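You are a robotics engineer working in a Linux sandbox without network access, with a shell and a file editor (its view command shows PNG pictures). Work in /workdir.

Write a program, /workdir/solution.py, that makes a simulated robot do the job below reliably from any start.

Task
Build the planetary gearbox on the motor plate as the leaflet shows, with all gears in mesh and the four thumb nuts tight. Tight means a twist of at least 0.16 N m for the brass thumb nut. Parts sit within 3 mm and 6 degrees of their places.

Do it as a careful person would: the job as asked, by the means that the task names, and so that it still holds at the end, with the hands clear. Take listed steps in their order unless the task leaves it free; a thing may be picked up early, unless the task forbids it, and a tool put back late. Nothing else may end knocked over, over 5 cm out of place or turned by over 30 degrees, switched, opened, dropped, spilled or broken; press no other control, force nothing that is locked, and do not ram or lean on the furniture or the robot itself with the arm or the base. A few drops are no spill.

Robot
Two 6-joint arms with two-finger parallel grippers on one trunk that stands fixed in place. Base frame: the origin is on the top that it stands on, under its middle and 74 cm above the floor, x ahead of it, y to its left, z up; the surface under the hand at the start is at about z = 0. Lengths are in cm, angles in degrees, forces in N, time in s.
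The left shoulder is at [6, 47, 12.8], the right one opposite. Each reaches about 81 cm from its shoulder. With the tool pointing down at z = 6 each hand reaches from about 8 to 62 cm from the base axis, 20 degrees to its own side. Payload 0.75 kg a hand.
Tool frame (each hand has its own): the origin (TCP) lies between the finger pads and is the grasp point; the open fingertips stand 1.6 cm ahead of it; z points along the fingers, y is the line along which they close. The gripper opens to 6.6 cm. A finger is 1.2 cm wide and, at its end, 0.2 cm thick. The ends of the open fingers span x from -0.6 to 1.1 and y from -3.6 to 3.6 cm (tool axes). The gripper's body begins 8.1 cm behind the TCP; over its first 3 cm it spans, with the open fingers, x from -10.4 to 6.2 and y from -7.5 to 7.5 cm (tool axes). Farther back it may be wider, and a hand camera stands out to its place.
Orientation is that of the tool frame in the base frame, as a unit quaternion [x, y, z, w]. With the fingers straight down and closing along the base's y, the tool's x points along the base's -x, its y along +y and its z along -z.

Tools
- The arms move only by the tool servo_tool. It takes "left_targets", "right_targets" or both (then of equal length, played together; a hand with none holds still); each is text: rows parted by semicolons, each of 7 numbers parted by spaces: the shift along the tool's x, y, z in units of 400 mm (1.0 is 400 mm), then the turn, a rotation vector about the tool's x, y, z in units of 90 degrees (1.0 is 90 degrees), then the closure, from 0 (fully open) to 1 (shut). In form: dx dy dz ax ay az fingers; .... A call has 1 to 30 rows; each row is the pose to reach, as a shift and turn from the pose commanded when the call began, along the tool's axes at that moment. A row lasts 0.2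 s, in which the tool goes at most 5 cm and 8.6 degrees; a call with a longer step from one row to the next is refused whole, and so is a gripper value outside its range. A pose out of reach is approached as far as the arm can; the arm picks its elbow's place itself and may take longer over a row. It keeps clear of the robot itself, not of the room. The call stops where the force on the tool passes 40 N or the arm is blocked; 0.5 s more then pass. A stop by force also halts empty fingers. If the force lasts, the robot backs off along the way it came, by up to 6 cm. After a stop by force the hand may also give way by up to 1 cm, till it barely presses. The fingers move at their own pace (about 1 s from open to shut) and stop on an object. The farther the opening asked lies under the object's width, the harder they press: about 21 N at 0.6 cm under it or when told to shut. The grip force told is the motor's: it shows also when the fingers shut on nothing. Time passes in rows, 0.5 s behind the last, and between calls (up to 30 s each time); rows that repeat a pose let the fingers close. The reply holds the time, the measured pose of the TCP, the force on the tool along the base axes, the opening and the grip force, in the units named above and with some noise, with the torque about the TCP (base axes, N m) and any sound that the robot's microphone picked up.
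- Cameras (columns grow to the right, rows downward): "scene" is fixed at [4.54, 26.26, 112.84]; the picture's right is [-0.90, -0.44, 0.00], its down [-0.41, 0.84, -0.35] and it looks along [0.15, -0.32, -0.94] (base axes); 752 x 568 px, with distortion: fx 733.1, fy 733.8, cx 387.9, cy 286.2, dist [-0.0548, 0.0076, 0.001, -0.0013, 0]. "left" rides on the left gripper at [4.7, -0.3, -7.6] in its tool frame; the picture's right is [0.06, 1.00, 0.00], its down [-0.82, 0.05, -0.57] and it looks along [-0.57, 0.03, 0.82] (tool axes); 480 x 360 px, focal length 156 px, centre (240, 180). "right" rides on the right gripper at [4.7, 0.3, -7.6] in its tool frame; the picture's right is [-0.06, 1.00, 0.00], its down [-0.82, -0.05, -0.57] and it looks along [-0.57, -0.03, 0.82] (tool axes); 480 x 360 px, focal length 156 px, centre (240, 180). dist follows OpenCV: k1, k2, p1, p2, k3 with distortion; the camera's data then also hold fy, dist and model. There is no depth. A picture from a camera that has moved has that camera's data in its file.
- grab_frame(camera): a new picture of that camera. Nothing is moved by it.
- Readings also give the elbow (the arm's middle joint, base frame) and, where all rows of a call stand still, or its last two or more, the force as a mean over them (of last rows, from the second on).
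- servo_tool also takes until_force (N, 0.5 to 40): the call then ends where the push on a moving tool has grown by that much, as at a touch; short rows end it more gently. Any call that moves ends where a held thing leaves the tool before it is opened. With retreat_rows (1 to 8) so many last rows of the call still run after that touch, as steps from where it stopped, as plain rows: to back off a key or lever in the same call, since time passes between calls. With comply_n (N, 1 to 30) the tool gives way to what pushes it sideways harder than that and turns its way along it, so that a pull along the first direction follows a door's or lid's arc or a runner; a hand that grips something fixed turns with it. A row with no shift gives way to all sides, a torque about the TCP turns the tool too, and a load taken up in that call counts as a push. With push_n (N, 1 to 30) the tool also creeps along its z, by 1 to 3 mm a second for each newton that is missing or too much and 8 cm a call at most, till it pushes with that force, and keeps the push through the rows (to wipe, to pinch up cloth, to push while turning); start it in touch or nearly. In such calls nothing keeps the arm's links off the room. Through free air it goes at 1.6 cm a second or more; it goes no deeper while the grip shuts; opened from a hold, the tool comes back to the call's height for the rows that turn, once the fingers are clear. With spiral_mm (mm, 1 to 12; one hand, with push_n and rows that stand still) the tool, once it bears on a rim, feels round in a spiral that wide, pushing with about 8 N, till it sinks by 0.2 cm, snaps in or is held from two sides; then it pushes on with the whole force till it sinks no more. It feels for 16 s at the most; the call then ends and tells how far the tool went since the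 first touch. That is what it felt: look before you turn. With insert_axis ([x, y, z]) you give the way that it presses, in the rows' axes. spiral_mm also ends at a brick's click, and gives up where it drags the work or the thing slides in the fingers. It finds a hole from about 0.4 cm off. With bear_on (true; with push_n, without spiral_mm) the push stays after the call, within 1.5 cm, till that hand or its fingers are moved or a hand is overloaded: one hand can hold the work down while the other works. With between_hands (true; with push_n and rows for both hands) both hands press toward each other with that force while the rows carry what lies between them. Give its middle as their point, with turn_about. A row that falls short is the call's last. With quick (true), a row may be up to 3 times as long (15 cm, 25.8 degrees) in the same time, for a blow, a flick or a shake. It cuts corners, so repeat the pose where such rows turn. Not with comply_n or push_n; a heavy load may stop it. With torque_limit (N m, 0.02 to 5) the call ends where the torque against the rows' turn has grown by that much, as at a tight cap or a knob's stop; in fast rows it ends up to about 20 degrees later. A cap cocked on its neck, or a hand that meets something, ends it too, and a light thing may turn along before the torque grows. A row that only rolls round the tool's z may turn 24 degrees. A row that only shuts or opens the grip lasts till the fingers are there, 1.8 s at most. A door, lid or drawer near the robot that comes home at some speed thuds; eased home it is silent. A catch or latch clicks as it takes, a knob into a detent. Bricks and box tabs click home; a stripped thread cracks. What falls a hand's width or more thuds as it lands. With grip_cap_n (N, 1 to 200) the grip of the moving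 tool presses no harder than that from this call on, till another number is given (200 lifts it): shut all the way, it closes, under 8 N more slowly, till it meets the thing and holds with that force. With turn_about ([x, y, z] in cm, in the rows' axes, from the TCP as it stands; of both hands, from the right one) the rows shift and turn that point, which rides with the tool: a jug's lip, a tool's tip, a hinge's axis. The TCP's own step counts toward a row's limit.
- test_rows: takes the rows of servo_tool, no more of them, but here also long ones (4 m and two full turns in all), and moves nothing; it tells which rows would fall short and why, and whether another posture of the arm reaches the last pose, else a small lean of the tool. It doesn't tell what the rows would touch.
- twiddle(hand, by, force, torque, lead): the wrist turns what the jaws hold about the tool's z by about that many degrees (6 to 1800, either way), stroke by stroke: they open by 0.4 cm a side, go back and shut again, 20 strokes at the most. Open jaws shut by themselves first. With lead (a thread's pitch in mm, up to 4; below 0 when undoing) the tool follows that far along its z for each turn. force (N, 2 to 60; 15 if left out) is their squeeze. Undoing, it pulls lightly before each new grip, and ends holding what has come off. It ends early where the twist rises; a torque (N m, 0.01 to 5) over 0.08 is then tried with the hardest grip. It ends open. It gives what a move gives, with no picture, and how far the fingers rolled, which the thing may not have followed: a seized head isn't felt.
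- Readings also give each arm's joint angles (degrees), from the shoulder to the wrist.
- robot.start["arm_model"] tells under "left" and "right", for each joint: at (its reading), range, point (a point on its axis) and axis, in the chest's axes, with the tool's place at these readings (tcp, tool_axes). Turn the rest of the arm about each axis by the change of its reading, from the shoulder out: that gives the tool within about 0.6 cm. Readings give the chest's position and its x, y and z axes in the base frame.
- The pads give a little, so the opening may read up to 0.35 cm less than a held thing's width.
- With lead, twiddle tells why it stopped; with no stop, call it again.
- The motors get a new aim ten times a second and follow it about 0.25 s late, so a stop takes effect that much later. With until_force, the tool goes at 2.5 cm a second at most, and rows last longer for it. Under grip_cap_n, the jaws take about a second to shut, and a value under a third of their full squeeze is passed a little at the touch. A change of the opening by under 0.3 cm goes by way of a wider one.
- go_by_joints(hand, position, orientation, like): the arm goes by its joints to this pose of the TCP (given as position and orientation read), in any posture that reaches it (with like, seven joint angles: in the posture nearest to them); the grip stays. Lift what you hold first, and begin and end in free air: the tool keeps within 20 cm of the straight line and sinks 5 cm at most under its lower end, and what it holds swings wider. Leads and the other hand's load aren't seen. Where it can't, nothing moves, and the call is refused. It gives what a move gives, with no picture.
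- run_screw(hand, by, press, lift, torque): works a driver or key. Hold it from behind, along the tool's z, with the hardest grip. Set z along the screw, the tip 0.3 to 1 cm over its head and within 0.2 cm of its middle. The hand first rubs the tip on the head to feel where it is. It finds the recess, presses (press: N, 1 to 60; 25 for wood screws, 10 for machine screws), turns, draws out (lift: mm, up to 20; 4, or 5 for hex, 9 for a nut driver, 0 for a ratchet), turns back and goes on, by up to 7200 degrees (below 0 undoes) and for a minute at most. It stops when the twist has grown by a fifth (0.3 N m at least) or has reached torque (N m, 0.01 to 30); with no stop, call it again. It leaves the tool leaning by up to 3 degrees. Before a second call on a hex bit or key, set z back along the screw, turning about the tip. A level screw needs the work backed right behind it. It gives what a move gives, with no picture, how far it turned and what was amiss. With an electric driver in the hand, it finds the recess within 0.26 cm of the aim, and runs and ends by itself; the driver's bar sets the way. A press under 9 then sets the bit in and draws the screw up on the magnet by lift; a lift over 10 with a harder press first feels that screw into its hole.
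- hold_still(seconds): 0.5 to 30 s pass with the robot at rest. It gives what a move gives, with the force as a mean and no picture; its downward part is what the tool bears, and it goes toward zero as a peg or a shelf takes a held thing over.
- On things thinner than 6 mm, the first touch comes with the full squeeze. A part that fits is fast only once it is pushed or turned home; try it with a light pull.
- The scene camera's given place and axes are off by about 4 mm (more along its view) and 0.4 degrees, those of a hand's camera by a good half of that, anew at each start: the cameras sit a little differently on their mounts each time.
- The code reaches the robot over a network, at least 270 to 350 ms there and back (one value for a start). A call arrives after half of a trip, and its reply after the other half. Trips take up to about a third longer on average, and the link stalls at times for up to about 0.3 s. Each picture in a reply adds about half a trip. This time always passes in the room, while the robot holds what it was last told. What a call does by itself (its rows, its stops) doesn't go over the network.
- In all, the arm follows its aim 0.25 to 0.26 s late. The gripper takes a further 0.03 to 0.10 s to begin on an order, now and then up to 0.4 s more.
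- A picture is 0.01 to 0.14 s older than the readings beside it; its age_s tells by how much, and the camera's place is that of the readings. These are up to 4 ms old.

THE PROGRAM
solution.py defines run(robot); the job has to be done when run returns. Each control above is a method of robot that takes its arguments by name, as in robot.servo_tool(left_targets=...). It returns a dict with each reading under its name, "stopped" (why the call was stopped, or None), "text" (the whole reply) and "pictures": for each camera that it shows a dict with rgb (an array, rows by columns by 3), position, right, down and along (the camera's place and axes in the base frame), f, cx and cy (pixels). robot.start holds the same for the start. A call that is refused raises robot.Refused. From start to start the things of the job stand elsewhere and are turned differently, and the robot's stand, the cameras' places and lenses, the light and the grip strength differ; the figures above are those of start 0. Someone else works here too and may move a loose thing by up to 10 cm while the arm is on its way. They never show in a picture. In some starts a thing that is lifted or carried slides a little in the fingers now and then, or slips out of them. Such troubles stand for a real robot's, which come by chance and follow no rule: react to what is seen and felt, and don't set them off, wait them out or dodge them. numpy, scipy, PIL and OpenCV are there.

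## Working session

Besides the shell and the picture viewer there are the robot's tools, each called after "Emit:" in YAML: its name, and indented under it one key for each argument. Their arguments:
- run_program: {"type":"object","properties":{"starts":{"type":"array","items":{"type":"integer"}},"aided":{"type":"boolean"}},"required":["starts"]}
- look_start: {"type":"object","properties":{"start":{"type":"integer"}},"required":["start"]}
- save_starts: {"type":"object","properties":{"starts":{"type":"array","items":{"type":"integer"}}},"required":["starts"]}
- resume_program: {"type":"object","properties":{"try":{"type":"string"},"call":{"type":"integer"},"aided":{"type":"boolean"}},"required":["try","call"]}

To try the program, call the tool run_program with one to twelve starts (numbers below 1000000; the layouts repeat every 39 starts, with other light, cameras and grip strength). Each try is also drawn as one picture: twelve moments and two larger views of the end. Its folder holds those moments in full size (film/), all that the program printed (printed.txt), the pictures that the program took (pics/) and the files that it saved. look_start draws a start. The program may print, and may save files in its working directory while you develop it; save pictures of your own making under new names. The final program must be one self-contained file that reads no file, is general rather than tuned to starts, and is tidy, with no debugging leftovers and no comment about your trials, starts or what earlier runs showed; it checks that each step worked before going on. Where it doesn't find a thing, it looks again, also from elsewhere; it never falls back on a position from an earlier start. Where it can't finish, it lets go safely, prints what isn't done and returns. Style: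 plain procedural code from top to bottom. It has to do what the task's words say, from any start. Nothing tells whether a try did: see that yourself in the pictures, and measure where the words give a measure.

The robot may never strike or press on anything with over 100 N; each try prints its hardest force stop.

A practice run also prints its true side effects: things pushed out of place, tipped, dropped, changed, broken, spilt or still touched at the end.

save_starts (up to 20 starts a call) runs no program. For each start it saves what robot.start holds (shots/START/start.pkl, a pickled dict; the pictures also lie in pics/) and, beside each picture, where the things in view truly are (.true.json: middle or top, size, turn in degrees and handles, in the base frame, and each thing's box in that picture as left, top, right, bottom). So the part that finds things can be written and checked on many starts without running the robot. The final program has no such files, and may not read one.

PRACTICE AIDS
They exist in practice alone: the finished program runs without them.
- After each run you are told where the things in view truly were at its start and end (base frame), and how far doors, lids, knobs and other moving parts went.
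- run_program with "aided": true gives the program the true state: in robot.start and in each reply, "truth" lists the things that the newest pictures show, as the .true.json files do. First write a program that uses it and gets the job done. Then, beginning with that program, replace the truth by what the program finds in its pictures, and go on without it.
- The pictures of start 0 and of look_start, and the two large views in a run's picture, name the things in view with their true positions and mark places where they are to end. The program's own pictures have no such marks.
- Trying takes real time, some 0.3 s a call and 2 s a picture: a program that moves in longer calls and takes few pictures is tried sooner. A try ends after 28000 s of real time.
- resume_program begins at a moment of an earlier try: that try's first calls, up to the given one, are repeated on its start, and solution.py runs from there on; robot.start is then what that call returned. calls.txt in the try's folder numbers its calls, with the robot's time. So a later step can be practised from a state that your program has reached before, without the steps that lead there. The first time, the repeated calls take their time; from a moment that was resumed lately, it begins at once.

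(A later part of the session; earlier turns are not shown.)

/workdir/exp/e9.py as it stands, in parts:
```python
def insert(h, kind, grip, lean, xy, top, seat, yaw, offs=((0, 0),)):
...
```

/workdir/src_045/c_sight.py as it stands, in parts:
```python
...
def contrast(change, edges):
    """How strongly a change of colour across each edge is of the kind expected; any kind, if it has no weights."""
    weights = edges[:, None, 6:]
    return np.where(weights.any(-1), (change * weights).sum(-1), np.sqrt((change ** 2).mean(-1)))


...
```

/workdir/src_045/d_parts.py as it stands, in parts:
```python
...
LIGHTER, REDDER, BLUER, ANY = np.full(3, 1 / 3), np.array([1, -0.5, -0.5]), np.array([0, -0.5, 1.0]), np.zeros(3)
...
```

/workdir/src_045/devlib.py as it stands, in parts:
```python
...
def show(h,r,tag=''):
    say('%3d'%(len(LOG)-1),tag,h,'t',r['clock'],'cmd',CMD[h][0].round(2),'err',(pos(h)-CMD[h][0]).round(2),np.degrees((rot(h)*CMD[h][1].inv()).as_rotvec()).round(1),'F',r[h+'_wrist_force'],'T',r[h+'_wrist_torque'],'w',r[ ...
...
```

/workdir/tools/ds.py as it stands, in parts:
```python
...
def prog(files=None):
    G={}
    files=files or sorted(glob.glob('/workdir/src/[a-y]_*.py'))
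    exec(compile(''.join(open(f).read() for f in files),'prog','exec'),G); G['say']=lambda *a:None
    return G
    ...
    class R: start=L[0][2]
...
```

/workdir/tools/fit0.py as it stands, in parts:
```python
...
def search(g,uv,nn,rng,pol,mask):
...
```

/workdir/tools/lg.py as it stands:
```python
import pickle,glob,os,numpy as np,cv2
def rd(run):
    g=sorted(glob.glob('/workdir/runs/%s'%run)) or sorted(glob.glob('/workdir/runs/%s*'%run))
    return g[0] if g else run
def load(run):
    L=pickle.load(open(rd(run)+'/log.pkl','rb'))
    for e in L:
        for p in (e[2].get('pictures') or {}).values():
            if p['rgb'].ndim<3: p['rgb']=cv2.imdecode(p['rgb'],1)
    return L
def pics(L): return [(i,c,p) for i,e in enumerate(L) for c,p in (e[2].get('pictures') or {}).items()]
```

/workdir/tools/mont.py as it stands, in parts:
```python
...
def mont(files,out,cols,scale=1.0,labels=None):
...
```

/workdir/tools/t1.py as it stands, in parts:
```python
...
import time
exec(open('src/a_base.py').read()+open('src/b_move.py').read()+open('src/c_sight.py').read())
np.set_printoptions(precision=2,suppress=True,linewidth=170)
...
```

View /workdir/view/a.png

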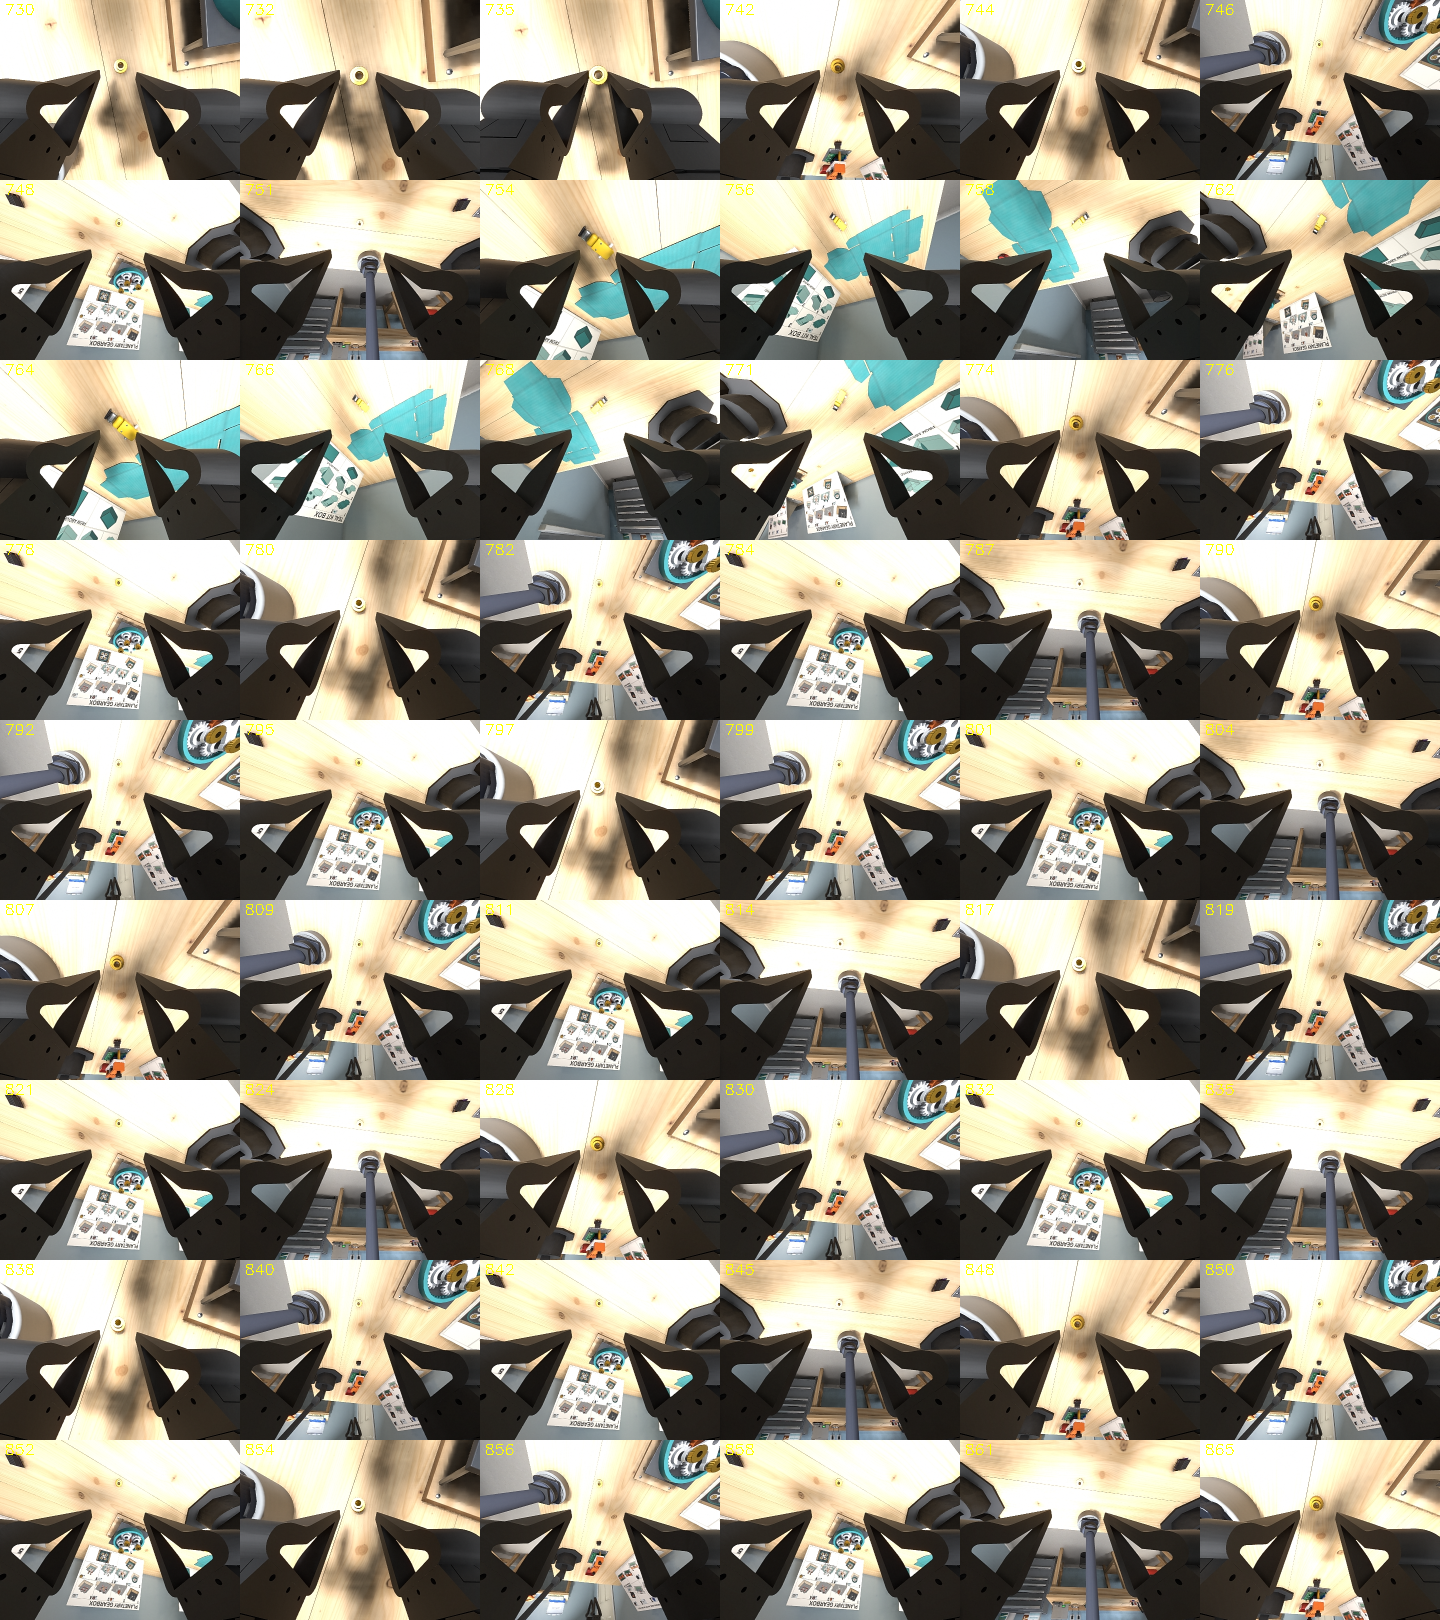

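```bash
cd /workdir && rm -f view/a.png; python - <<'E'
import sys; sys.path.insert(0,'/workdir/tools')
from ds import *
ims=[];lab=[]
for n in (642,644,647,685,730,732,735,742,744,774,780,797):
    f=glob.glob('runs/045_start140/pics/%03d_*.png'%n)[0]
    im=cv2.imread(f)[90:200,185:295]
    ims.append(cv2.resize(im,None,fx=3,fy=3,interpolation=cv2.INTER_CUBIC)); lab.append(str(n))
L=pickle.load(open('runs/046_start132/log.pkl','rb'))
for n in (501,686,688,397):
    im=cv2.imdecode(L[n][2]['pictures']['left']['rgb'],1)[90:200,185:295,::-1]
    ims.append(cv2.resize(im,None,fx=3,fy=3,interpolation=cv2.INTER_CUBIC)); lab.append(str(n))
mont(ims,'/workdir/view/a.png',4,1,lab)
E
```

```text
(no output)
```

View /workdir/view/a.png

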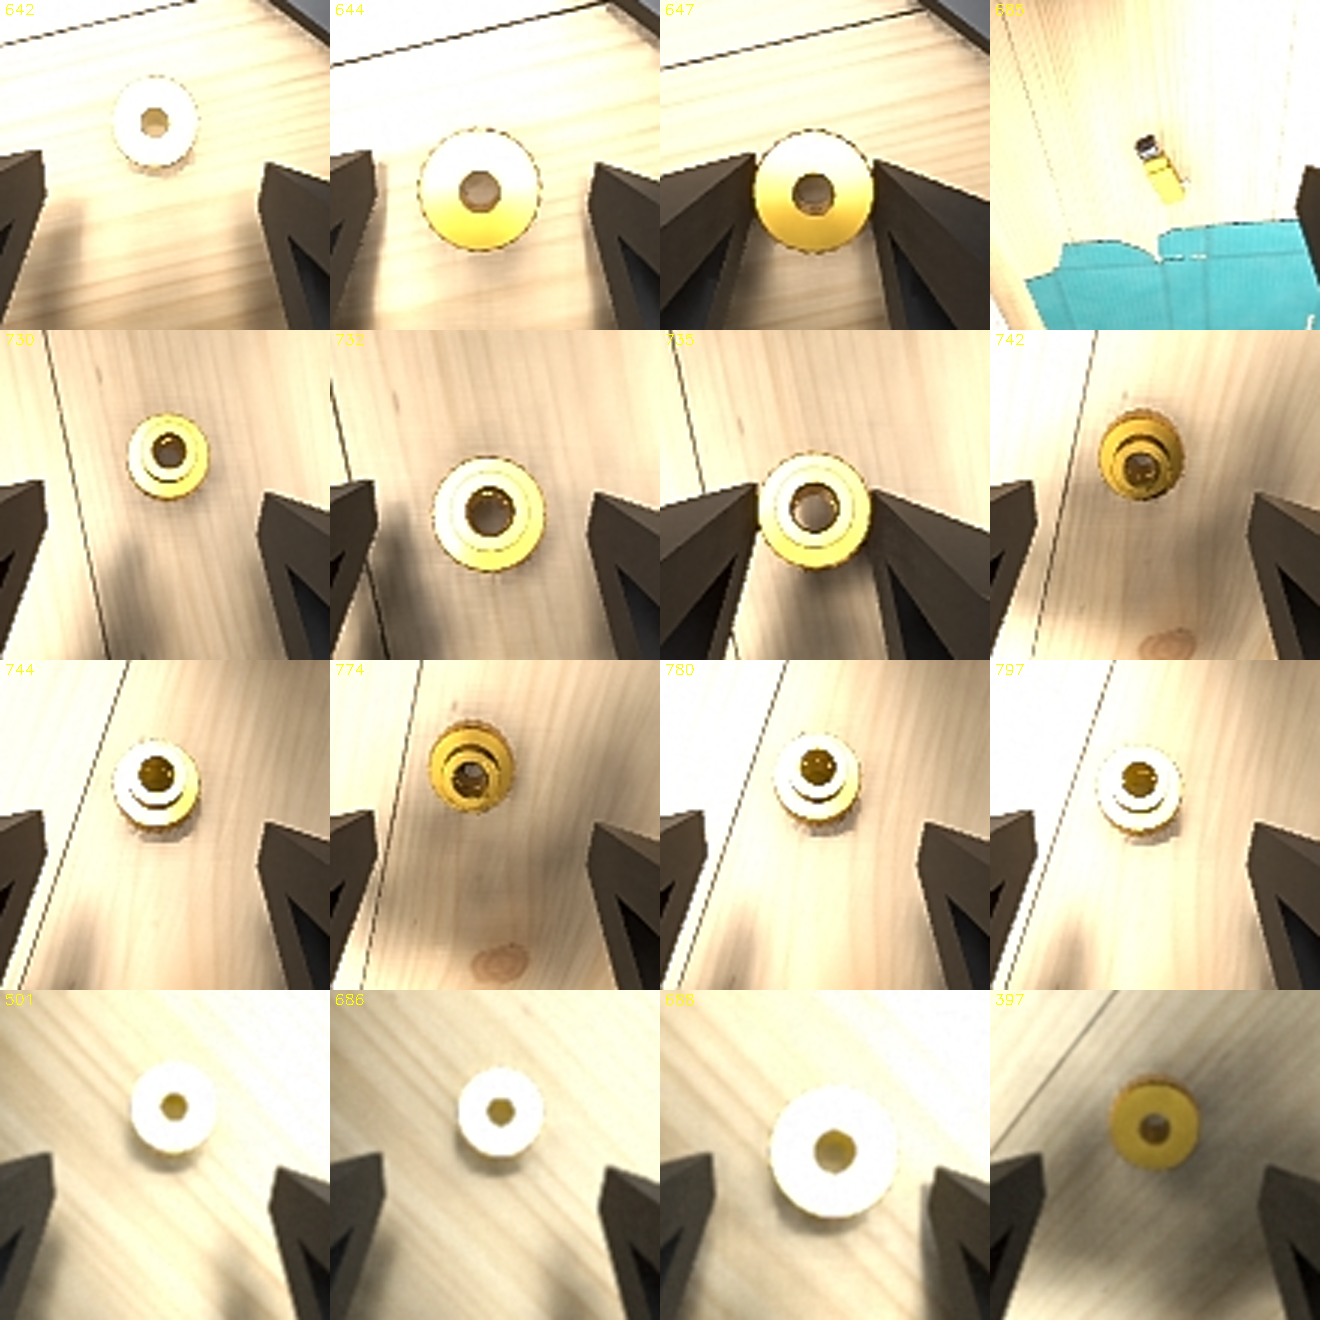

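```bash
cd /workdir && cat > tools/nutset.py <<'E'
"""collects the pictures in which a nut was located: nuts.pkl"""
import sys,re; sys.path.insert(0,'/workdir/tools')
from ds import *
out=[]
for d in sorted(glob.glob('/workdir/runs/04[1-6]_*')+glob.glob('/workdir/runs/03[5-9]_*')):
    if not os.path.exists(d+'/log.pkl') or not os.path.exists(d+'/trace.txt'): continue
    try: L=pickle.load(open(d+'/log.pkl','rb'))
    except Exception: continue
    T=open(d+'/trace.txt').read().splitlines()
    if not T or int(T[0].split()[0])>80: continue
    st=sorted(glob.glob(d+'/state_*.pkl'))
    if not st: continue
    job=pickle.load(open(st[0],'rb'))[1]
    kind=None
    for t in T:
        w=t.split()
        if len(w)>2 and w[1]=='MOVE': kind=w[2]; n=0; tilt=int(re.search(r' (\d+) (TRUE.*)?$',t).group(1))
        m=re.match(r' *(\d+) +locate \[(.*?)\] \S+ (\S+) \d+ \d+ by \[(.*?)\]',t)
        if m and kind=='nut':
            i=int(m.group(1)); x=np.array(m.group(2).split(),float); by=np.array(m.group(4).split(),float)
            e=L[i]; hand=e[1]['camera']
            tr=[t for t in e[2].get('truth') or [] if t['name']=='brass thumb nut' and np.hypot(*(np.array(t['centre'][:2])-x[:2]))<3]
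            out.append(dict(run=os.path.basename(d),call=i,hand=hand,pic=e[2]['pictures'][hand],arm=e[3][hand],place=x-by,x=x,share=float(m.group(3)),close=n>0,tilt=tilt,true=tr[0] if tr else None,wood=job['wood'],dazzled=job.get('dazzled',{}),placers=job['placers']))
            n+=1
    print(d,len(out),flush=True)
pickle.dump(out,open('/workdir/nuts.pkl','wb'))
E
python tools/nutset.py | tail -3; cat runs/045_start140/pics/744_left.json; nproc
```

```text
/workdir/runs/044_start130 598
/workdir/runs/046_start132 612
/workdir/runs/046_start140 625
{"position": [16.81, 2.71, 14.42], "right": [0.9543, 0.2884, -0.0779], "down": [0.2886, -0.9574, -0.0094], "along": [-0.0773, -0.0136, -0.9969], "f": 156.5, "cx": 240.0, "cy": 180.0, "age_s": 0.037}2
```

```bash
cd /workdir && cat > tools/nutev.py <<'E'
"""evaluates locate on the nut pictures under the present code"""
import sys,json; sys.path.insert(0,'/workdir/tools')
from ds import *
G=prog(sorted(glob.glob(os.environ.get('SRC','/workdir/src')+'/[a-y]_*.py')))
S=pickle.load(open('/workdir/nuts.pkl','rb'))
base=[s for s in S if s['run']=='046_start140' and s['hand']=='left'][-1]
extra=[]
for n,px,tilt,true,close in ((642,(237,131),0,0,0),(644,(235,153),0,0,1),(730,(241,132),0,180,0),(732,(238,151),0,180,1),(730,(241,132),180,180,0),(732,(238,151),180,180,1),(742,(235,131),0,180,0),(744,(237,132),180,180,0),(744,(237,132),0,180,0),(780,(237,129),180,180,0),(797,(234,134),180,180,0),(797,(234,134),0,180,0),(817,(237,130),180,180,0),(838,(235,130),180,180,0)):
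    f='/workdir/runs/045_start140/pics/%03d_left'%n
    p=json.load(open(f+'.json')); p['rgb']=cv2.imencode('.png',cv2.imread(f+'.png')[...,::-1])[1]
    extra.append(dict(base,run='045_start140',call=n,pic=p,px=px,tilt=tilt,true={'tilt':true},close=close,arm=dict(base['arm'],width=4.5),share=0))
step=int(sys.argv[1]); R=[]
log=[]; G['say']=lambda *a: log.append(' '.join(map(str,a)))
for s in extra+[s for k,s in enumerate(S) if k%step==0 or s['share']<0.7 or s['tilt']]:
    G['JOB'].update(wood=s['wood'],dazzled=dict(dict(left=False,right=False),**s['dazzled']),placers=s['placers'],lost=[])
    G['ARM'][s['hand']].update(s['arm'])
    v=G['make_view'](s['hand'],dict(s['pic'],rgb=cv2.imdecode(s['pic']['rgb'],1)))
    place=np.r_[s['place'],0] if 'px' not in s else np.r_[G['ground'](v,np.array(s['px'],float),1.2)[:2],0,0]
    if s['tilt'] not in (0,180): continue
    part=dict(kind='nut',tilt=s['tilt']*np.pi/180,doubts=0,tried=[],unseen=[]); log.clear()
    x=G['locate'](v,part,place,bool(s['close']))
    sh=[l for l in log if 'locate' in l]
    share=float(sh[0].split(']')[1].split()[1]) if sh else np.nan
    R.append((s['run'],s['call'],x,share,part['tilt'],s['true'],s['x']))
    tt=s['true'] and s['true']['tilt']
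    if 'px' in s or x is None or (tt is not None and abs(tt-part['tilt']*57.3)>20) or np.hypot(*(x[:2]-s['x'][:2]))>0.15:
        print(s['run'],s['call'],'c' if s['close'] else 'f',s['tilt'],'true',tt,'->',round(part['tilt']*57.3),None if x is None else (x[:3]-(place[:3] if 'px' in s else s['x'])).round(2),share,'was',s['share'],[l[9:] for l in log if 'rests' in l])
ok=[r for r in R[len(extra):] if r[2] is not None]
print(len(R),'found',len(ok),'median share',np.median([r[3] for r in ok]),'p5',np.percentile([r[3] for r in ok],5),'rms change',np.sqrt(np.mean([(r[2][:3]-r[6])**2 for r in ok],0)))
E
time SRC=/workdir/src_045 python tools/nutev.py 4 | cut -c1-190
```

```text
045_start140 642 f 0 true 0 -> 0 [-0.04 -0.07 -0.02] 0.65 was 0 ["['0: 0.32 0.15', '57: 0.48 0.27', '90: 0.47 0.24', '180: 0.29 0.22'] 0.85"]
045_start140 644 c 0 true 0 -> 0 [-0.05 -0.01  0.38] 0.76 was 0 ["['0: 1.78 0.97', '57: 0.54 0.29', '90: 0.60 0.33', '180: 0.42 0.26'] 0.71"]
045_start140 730 f 0 true 180 -> 0 [-0.08 -0.01 -0.01] 0.58 was 0 ["['0: 1.40 0.80', '57: 0.90 0.54', '90: 0.79 0.44', '180: 1.16 0.72'] 1.0"]
045_start140 732 c 0 true 180 -> 0 [-0.06 -0.05 -0.01] 0.55 was 0 ["['0: 1.35 0.74', '57: 0.73 0.42', '90: 0.54 0.29', '180: 1.31 0.81'] 1.0"]
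045_start140 730 f 180 true 180 -> 180 [-0.    0.06  0.07] 0.7 was 0 []
045_start140 732 c 180 true 180 -> 180 [ 0.01 -0.04  0.07] 0.56 was 0 []
045_start140 742 f 0 true 180 -> 180 None nan was 0 ["['0: 1.47 0.74', '57: 1.08 0.55', '90: 1.06 0.51', '180: 1.63 0.90'] 1.0"]
045_start140 744 f 180 true 180 -> 0 None 0.48 was 0 []
045_start140 744 f 0 true 180 -> 0 None 0.45 was 0 ["['0: 1.01 0.54', '57: 0.46 0.26', '90: 0.69 0.38', '180: 0.75 0.47'] 0.96"]
045_start140 780 f 180 true 180 -> 0 None 0.48 was 0 []
045_start140 797 f 180 true 180 -> 0 None 0.32 was 0 []
045_start140 797 f 0 true 180 -> 0 None 0.53 was 0 ["['0: 1.05 0.59', '57: 0.48 0.29', '90: 0.64 0.33', '180: 0.61 0.35'] 0.76"]
045_start140 817 f 180 true 180 -> 0 None 0.42 was 0 []
045_start140 838 f 180 true 180 -> 0 None 0.41 was 0 []
042_start25 711 f 0 true None -> 0 None 0.55 was 0.55 ["['0: 0.64 0.29', '57: 0.45 0.24', '90: 0.79 0.45', '180: 0.53 0.29'] 0.66"]
042_start25 720 f 0 true None -> 0 None 0.48 was 0.49 ["['0: 0.64 0.31', '57: 0.59 0.31', '90: 0.73 0.40', '180: 0.51 0.29'] 0.53"]
042_start25 803 f 0 true None -> 0 None 0.42 was 0.43 ["['0: 0.75 0.30', '57: 0.65 0.33', '90: 0.84 0.45', '180: 0.88 0.47'] 0.59"]
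042_start25 877 f 0 true None -> 0 None 0.49 was 0.46 ["['0: 0.66 0.32', '57: 0.74 0.44', '90: 0.71 0.42', '180: 0.64 0.40'] 0.52"]
042_start26 1035 f 0 true None -> 0 None 0.52 was 0.52 ["['0: 0.84 0.41', '57: 0.76 0.47', '90: 0.74 0.41', '180: 0.71 0.35'] 0.57"]
042_start27 1060 f 0 true None -> 0 None 0.37 was 0.38 ["['0: 0.74 0.30', '57: 0.51 0.27', '90: 0.73 0.39', '180: 0.72 0.36'] 0.62"]
042_start27 1214 f 0 true None -> 0 None 0.39 was 0.45 ["['0: 0.74 0.30', '57: 0.52 0.24', '90: 0.74 0.39', '180: 0.72 0.36'] 0.71"]
043_start120 863 f 0 true 0 -> 0 [-0.37  0.64  0.13] 0.58 was 0.33 ["['0: 0.27 0.11', '57: 0.53 0.27', '90: 0.47 0.26', '180: 0.08 0.03'] 0.88"]
043_start120 916 f 0 true None -> 0 None 0.32 was 0.41 ["['0: 0.62 0.26', '57: 0.63 0.37', '90: 0.43 0.22', '180: 0.57 0.31'] 0.66"]
046_start132 501 f 0 true None -> 0 None 0.45 was 0.46 ["['0: 0.35 0.13', '57: 0.51 0.27', '90: 0.52 0.29', '180: 0.55 0.41'] 0.84"]
046_start132 511 f 0 true None -> 0 None 0.37 was 0.32 ["['0: 0.68 0.28', '57: 0.77 0.40', '90: 0.73 0.34', '180: 0.61 0.31'] 0.48"]
046_start132 563 f 0 true 0 -> 0 None 0.42 was 0.42 ["['0: 0.64 0.41', '57: 0.47 0.23', '90: 0.53 0.27', '180: 0.54 0.36'] 0.8"]
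046_start132 573 f 0 true None -> 0 None 0.3 was 0.34 ["['0: 0.66 0.26', '57: 0.78 0.40', '90: 0.69 0.38', '180: 0.60 0.30'] 0.57"]
046_start132 582 f 0 true None -> 0 None 0.33 was 0.34 ["['0: 0.78 0.31', '57: 0.66 0.32', '90: 0.95 0.51', '180: 0.69 0.30'] 0.81"]
046_start132 591 f 0 true None -> 0 None 0.35 was 0.36 ["['0: 0.78 0.31', '57: 0.59 0.29', '90: 0.96 0.52', '180: 0.71 0.33'] 0.81"]
046_start132 686 f 0 true 0 -> 0 None 0.47 was 0.53 ["['0: 0.36 0.15', '57: 0.48 0.24', '90: 0.57 0.33', '180: 0.56 0.41'] 0.8"]
046_start132 688 c 0 true 0 -> 0 None 0.26 was 0.21 ["['0: 0.31 0.15', '57: 0.47 0.23', '90: 0.43 0.22', '180: 0.18 0.10'] 0.75"]
046_start132 700 f 0 true None -> 0 None 0.33 was 0.32 ["['0: 0.62 0.24', '57: 0.69 0.37', '90: 0.83 0.42', '180: 0.60 0.30'] 0.59"]
046_start132 709 f 0 true None -> 0 None 0.38 was 0.36 ["['0: 0.72 0.31', '57: 0.63 0.29', '90: 0.74 0.37', '180: 0.71 0.37'] 0.65"]
210 found 178 median share 0.83 p5 0.65 rms change [0.03 0.05 0.05]
real	2m44.623s
user	1m48.229s
sys	0m0.652s
```

```bash
cd /workdir && cat /tmp/ed.py; cat src/g_stray.py | head -60; grep -n "BLUER" src/*.py
```

```text
def sub(f, a, b):
    s = open('/workdir/src/' + f).read()
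    assert s.count(a) == 1, (f, a, s.count(a))
    open('/workdir/src/' + f, 'w').write(s.replace(a, b))


# ---------------------------------------------------------------- parts that have fallen onto the plate

def in_sight(view, points):
    """Which of these points of the plate's frame the gearbox doesn't hide from a camera."""
    rays = view['camera'][:3, 3] - points
    line_of_sight = points[:, None] + np.arange(0.3, 6, 0.6)[:, None] * (rays / rays[:, 2:])[:, None]
    return np.min([gap.min(-1) for gap in post_gaps(line_of_sight, gearbox_posts())], 0) > 0


def likely_spots(views, kind):
    """The free places over the plate at which the pictures together show most of a part's colour."""
    steps, shades = np.arange(-7.5, 7.6, 0.3), []
    spots = grid(steps, steps, np.arange(0.6, 6.1, 0.3))
    tint = np.float32([-0.6, 1.6, -1] if kind == 'bearing' else LOOKS[kind]['tint'])
    room = np.min([spots[:, 2], *post_gaps(spots, gearbox_posts())], 0)
    spots = spots[(room > 0.4) & (room < radius_of(kind) + 0.7)]
    for view in views:
        image, pixels = cv2.GaussianBlur(view['image'] @ tint, (0, 0), 3), project(view, view['camera'], spots)
        shade = np.concatenate([sample(image, some[None])[0] for some in np.array_split(pixels, 4)])
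        shades.append(np.where(in_sight(view, spots), shade, np.nan))
    shades = (np.nansum(shades, 0) + 0.5 * np.nanmedian(shades)) / (np.isfinite(shades).sum(0) + 0.5)
    best = []
    for _ in range(6):
        best.append(spots[shades.argmin()])
        shades[np.linalg.norm(spots - best[-1], axis=1) < 1.2] = np.inf
    return best


def about_middle(kind, middle, tilt, turn):
    """The pose of a tilted part from the place of its middle."""
    return standing(np.r_[middle, turn]) @ pose(rot_y(tilt), 0) @ pose(np.eye(3), -UP * PARTS[kind]['height'] / 2)


def best_lie(views, kind, middle, axes, step):
    """Tries a part with these tilts and turns round this place; gives the best one's score, middle, tilt and turn."""
    steps = np.arange(-2, 3) * step
    shifts, best = grid(steps, steps, steps), (-1,)
    clear = [in_sight(view, middle + UP * 0.3 + polar(0.6, TURNS)).mean() for view in views]
    body = np.concatenate([polar(radius * share, TURNS[::4], z)
                           for radius, z in PARTS[kind]['profile'] for share in (0.5, 0.85)])
    posts = gearbox_posts()
    for tilt, turn in axes:
        frame = about_middle(kind, middle, tilt, turn)
        scores = sum(weight * edge_scores(view, frame, outline_edges(kind, invert(frame) @ view['camera'])[::2], shifts)
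                     for view, weight in zip(views, clear) if weight > 0.2) / (sum(clear) + 0.5)
        inside = -np.min(list(post_gaps(apply(frame, body) + shifts[:, None], posts)), 0)
        scores = scores - 0.8 * np.maximum(inside - 0.15, 0).mean(1)
        best = max(best, (np.max(scores), middle + shifts[np.argmax(scores)], tilt, turn), key=lambda one: one[0])
    return best


def stray_pose(views, kind):
    """The best match for a part that lies loose on the gearbox: score, middle, tilt and turn, in the plate's frame."""
    axes = [(tilt, turn) for tilt in np.arange(0, 181, 30) * DEG
            for turn in np.linspace(0, 2 * np.pi, max(round(12 * np.sin(tilt)), 1), endpoint=False)]
    lies = []
    for spot in likely_spots(views, kind):
        _, middle, tilt, turn = best_lie(views, kind, spot, axes, 0.25)
src/d_parts.py:4:LIGHTER, REDDER, BLUER, ANY = np.full(3, 1 / 3), np.array([1, -0.5, -0.5]), np.array([0, -0.5, 1.0]), np.zeros(3)
src/d_parts.py:16:    'nut': dict(tint=BLUER, top=[(0.41, LIGHTER)], foot=[(0.45, LIGHTER)], fallen=1.0, stray=0.29)}
src/d_parts.py:45:        edges = [cylinder(camera, 1.16, 0.72, top, 32, weights) for weights in (BLUER, ANY)] + [circle(0.41, top, 32)]
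```

```bash
cd /workdir && python - <<'E'
import sys; sys.path.insert(0,'/tmp'); from ed import sub
sub('d_parts.py',"LIGHTER, REDDER, BLUER, ANY = np.full(3, 1 / 3), np.array([1, -0.5, -0.5]), np.array([0, -0.5, 1.0]), np.zeros(3)\n\n","")
sub('c_sight.py',"""pictures

def project(""","""pictures

# The changes of colour that an edge may show. Brass is less blue than wood, but more so where it mirrors a lamp.
LIGHTER, REDDER, BRASS, ANY = np.full(3, 1 / 3), np.array([1, -0.5, -0.5]), np.array([0, -0.5, 1.0]), np.zeros(3)


def project(""")
sub('c_sight.py',"""    return np.where(weights.any(-1), (change * weights).sum(-1), np.sqrt((change ** 2).mean(-1)))""","""    expected = np.where(weights.any(-1), (change * weights).sum(-1), np.sqrt((change ** 2).mean(-1)))
    return np.where((weights == BRASS).all(-1), abs(expected), expected)""")
sub('d_parts.py',"tint=BLUER, top=[(0.41, LIGHTER)], foot=[(0.45, LIGHTER)]","tint=BRASS, top=[(0.41, LIGHTER)], foot=[(0.45, LIGHTER), (0.8, ANY)]")
sub('d_parts.py',"(BLUER, ANY)","(BRASS, ANY)")
E
time python tools/nutev.py 4 | cut -c1-190
```

```text
045_start140 642 f 0 true 0 -> 0 [-0.04 -0.06 -0.17] 0.98 was 0 ["['0: 1.78 1.00', '57: 0.83 0.46', '90: 0.84 0.49', '180: 1.24 0.73'] 0.73"]
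045_start140 644 c 0 true 0 -> 0 [-0.01 -0.03  0.1 ] 0.89 was 0 ["['0: 1.75 0.90', '57: 1.11 0.66', '90: 0.81 0.42', '180: 1.08 0.59'] 0.71"]
045_start140 730 f 0 true 180 -> 0 [ 0.   -0.03 -0.05] 0.7 was 0 ["['0: 1.62 0.86', '57: 0.91 0.49', '90: 0.92 0.48', '180: 1.49 0.84'] 1.0"]
045_start140 732 c 0 true 180 -> 180 None nan was 0 ["['0: 1.21 0.57', '57: 0.76 0.40', '90: 0.80 0.45', '180: 1.36 0.78'] 1.0"]
045_start140 730 f 180 true 180 -> 180 [0.03 0.07 0.1 ] 0.84 was 0 []
045_start140 732 c 180 true 180 -> 180 [ 0.02 -0.02  0.08] 0.81 was 0 []
045_start140 742 f 0 true 180 -> 180 None nan was 0 ["['0: 1.47 0.74', '57: 1.09 0.55', '90: 1.06 0.51', '180: 1.55 0.87'] 1.0"]
045_start140 744 f 180 true 180 -> 180 [-0.05  0.17 -0.01] 0.69 was 0 []
045_start140 744 f 0 true 180 -> 180 None nan was 0 ["['0: 1.05 0.45', '57: 0.93 0.48', '90: 0.92 0.45', '180: 1.29 0.72'] 1.0"]
045_start140 780 f 180 true 180 -> 180 [-0.01  0.14 -0.04] 0.77 was 0 []
045_start140 797 f 180 true 180 -> 180 [-0.07  0.22 -0.05] 0.71 was 0 []
045_start140 797 f 0 true 180 -> 180 None nan was 0 ["['0: 1.14 0.53', '57: 0.78 0.34', '90: 0.92 0.51', '180: 1.29 0.74'] 0.76"]
045_start140 817 f 180 true 180 -> 180 [-0.02  0.28 -0.05] 0.77 was 0 []
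045_start140 838 f 180 true 180 -> 180 [-0.03  0.29 -0.1 ] 0.77 was 0 []
042_start25 711 f 0 true None -> 0 [-0.05  0.19  0.49] 0.61 was 0.55 ["['0: 0.76 0.36', '57: 0.64 0.38', '90: 0.89 0.51', '180: 0.65 0.34'] 0.73"]
042_start25 720 f 0 true None -> 0 None 0.55 was 0.49 ["['0: 0.62 0.28', '57: 0.66 0.34', '90: 0.85 0.49', '180: 0.60 0.30'] 0.71"]
042_start25 803 f 0 true None -> 0 None 0.38 was 0.43 ["['0: 0.84 0.36', '57: 0.75 0.37', '90: 0.79 0.38', '180: 0.72 0.36'] 0.63"]
042_start25 877 f 0 true None -> 0 None 0.48 was 0.46 ["['0: 0.66 0.30', '57: 0.77 0.44', '90: 0.72 0.42', '180: 0.59 0.31'] 0.51"]
042_start26 1035 f 0 true None -> 0 None 0.52 was 0.52 ["['0: 0.80 0.39', '57: 0.76 0.40', '90: 0.86 0.49', '180: 0.73 0.37'] 0.6"]
042_start27 1060 f 0 true None -> 0 None 0.37 was 0.38 ["['0: 0.78 0.35', '57: 0.56 0.30', '90: 0.89 0.53', '180: 0.64 0.32'] 0.58"]
042_start27 1214 f 0 true None -> 0 None 0.39 was 0.45 ["['0: 0.74 0.30', '57: 0.65 0.37', '90: 0.80 0.44', '180: 0.69 0.37'] 0.55"]
043_start120 863 f 0 true 0 -> 0 [-0.4   0.68 -0.06] 0.88 was 0.33 ["['0: 1.59 0.85', '57: 0.76 0.38', '90: 0.80 0.39', '180: 1.08 0.60'] 1.0"]
043_start120 916 f 0 true None -> 0 None 0.42 was 0.41 ["['0: 0.62 0.26', '57: 0.63 0.33', '90: 0.48 0.26', '180: 0.56 0.30'] 0.72"]
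046_start132 501 f 0 true None -> 0 [-0.66 -0.31  0.37] 0.83 was 0.46 ["['0: 1.62 0.84', '57: 0.82 0.40', '90: 0.81 0.41', '180: 1.02 0.58'] 1.0"]
046_start132 511 f 0 true None -> 0 None 0.28 was 0.32 ["['0: 0.76 0.33', '57: 0.77 0.40', '90: 0.67 0.28', '180: 0.57 0.28'] 0.48"]
046_start132 563 f 0 true 0 -> 0 [-0.6  -0.36  0.47] 0.72 was 0.42 ["['0: 1.44 0.75', '57: 0.92 0.54', '90: 0.73 0.38', '180: 0.85 0.46'] 0.82"]
046_start132 573 f 0 true None -> 0 None 0.36 was 0.34 ["['0: 0.77 0.34', '57: 0.78 0.40', '90: 0.57 0.31', '180: 0.50 0.23'] 0.57"]
046_start132 582 f 0 true None -> 0 None 0.31 was 0.34 ["['0: 0.84 0.35', '57: 0.72 0.36', '90: 0.99 0.51', '180: 0.65 0.29'] 0.8"]
046_start132 591 f 0 true None -> 0 None 0.35 was 0.36 ["['0: 0.82 0.33', '57: 0.70 0.33', '90: 0.90 0.44', '180: 0.68 0.32'] 0.84"]
046_start132 686 f 0 true 0 -> 0 [-0.63 -0.33  0.49] 0.96 was 0.53 ["['0: 1.80 0.94', '57: 0.94 0.51', '90: 0.92 0.44', '180: 1.13 0.61'] 1.0"]
046_start132 688 c 0 true 0 -> 0 [-0.75 -0.06  0.27] 0.83 was 0.21 ["['0: 1.78 0.97', '57: 0.83 0.47', '90: 0.65 0.35', '180: 0.78 0.41'] 0.98"]
046_start132 700 f 0 true None -> 0 None 0.32 was 0.32 ["['0: 0.62 0.24', '57: 0.69 0.35', '90: 0.83 0.42', '180: 0.53 0.28'] 0.59"]
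046_start132 709 f 0 true None -> 0 None 0.38 was 0.36 ["['0: 0.83 0.33', '57: 0.73 0.33', '90: 0.90 0.47', '180: 0.70 0.35'] 0.5"]
210 found 183 median share 0.85 p5 0.68 rms change [0.1  0.07 0.09]
real	2m54.118s
user	1m52.049s
sys	0m1.212s
```

```bash
cd /workdir && cat > /tmp/t.py <<'E'
import sys,json; sys.path.insert(0,'/workdir/tools')
from ds import *
G=prog()
S=pickle.load(open('/workdir/nuts.pkl','rb')); A=[];B=[]
for s in S:
    G['JOB'].update(wood=s['wood'],dazzled=dict(dict(left=False,right=False),**s['dazzled']),placers=s['placers'],lost=[])
    G['ARM'][s['hand']].update(s['arm'])
    v=G['make_view'](s['hand'],dict(s['pic'],rgb=cv2.imdecode(s['pic']['rgb'],1)))
    if s['tilt'] not in (0,180): continue
    fr=G['resting']('nut',np.r_[s['x'],0],s['tilt']*np.pi/180)
    margin = 0.3 + 2.5 * np.linalg.norm(fr[:3, 3] - v['camera'][:3, 3]) / v['f']
    sp=np.nan_to_num(G['sample'](G['mask_of'](v,'nut'),G['silhouette'](v,'nut',fr,margin))).mean()
    motor=s['share']<0.6 and not s['true'] and s['x'][1]>70
    (B if motor else A).append((round(sp,2),s['run'],s['call'],s['share'],s['x'].round(1)))
print(len(A)); [print(a) for a in sorted(A,key=lambda a:-a[0])[:14]]
print(len(B)); [print(a) for a in sorted(B,key=lambda a:a[0])]
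E
python /tmp/t.py
```

```text
587
(np.float32(0.27), '042_start26', 1035, 0.52, array([24.3, 43. , -0.2]))
(np.float32(0.23), '042_start25', 803, 0.43, array([23.1, 48.8, -0.6]))
(np.float32(0.23), '042_start27', 1060, 0.38, array([23.6, 58.3, -0.4]))
(np.float32(0.23), '042_start27', 1214, 0.45, array([23.6, 58.3, -0.5]))
(np.float32(0.23), '043_start120', 916, 0.41, array([18.5, 58.6, -0.4]))
(np.float32(0.2), '042_start25', 711, 0.55, array([23.8, 47.2, -0.6]))
(np.float32(0.19), '042_start25', 720, 0.49, array([23.8, 47.3, -0.4]))
(np.float32(0.19), '042_start25', 794, 0.56, array([23.8, 47.3, -0.6]))
(np.float32(0.17), '042_start25', 877, 0.46, array([22.7, 49.8, -0.5]))
(np.float32(0.05), '043_start117', 448, 0.78, array([21.5, -5.4,  0. ]))
(np.float32(0.04), '043_start117', 446, 0.82, array([21.6, -5.4, -0. ]))
(np.float32(0.03), '043_start117', 584, 0.69, array([50.7,  4.8, -0. ]))
(np.float32(0.01), '042_start19', 891, 0.82, array([12.1, -9.1,  0.1]))
(np.float32(0.0), '035_start100', 398, 0.91, array([25.8, 45.6, -0. ]))
6
(np.float32(0.23), '046_start132', 582, 0.34, array([23.4, 83.4, -0.1]))
(np.float32(0.23), '046_start132', 591, 0.36, array([23.4, 83.4, -0.2]))
(np.float32(0.25), '046_start132', 700, 0.32, array([23.4, 83.6,  0.1]))
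(np.float32(0.25), '046_start132', 709, 0.36, array([23.6, 83.3,  0. ]))
(np.float32(0.46), '046_start132', 511, 0.32, array([22.7, 85.5, -0. ]))
(np.float32(0.47), '046_start132', 573, 0.34, array([22.7, 85.5,  0. ]))
```

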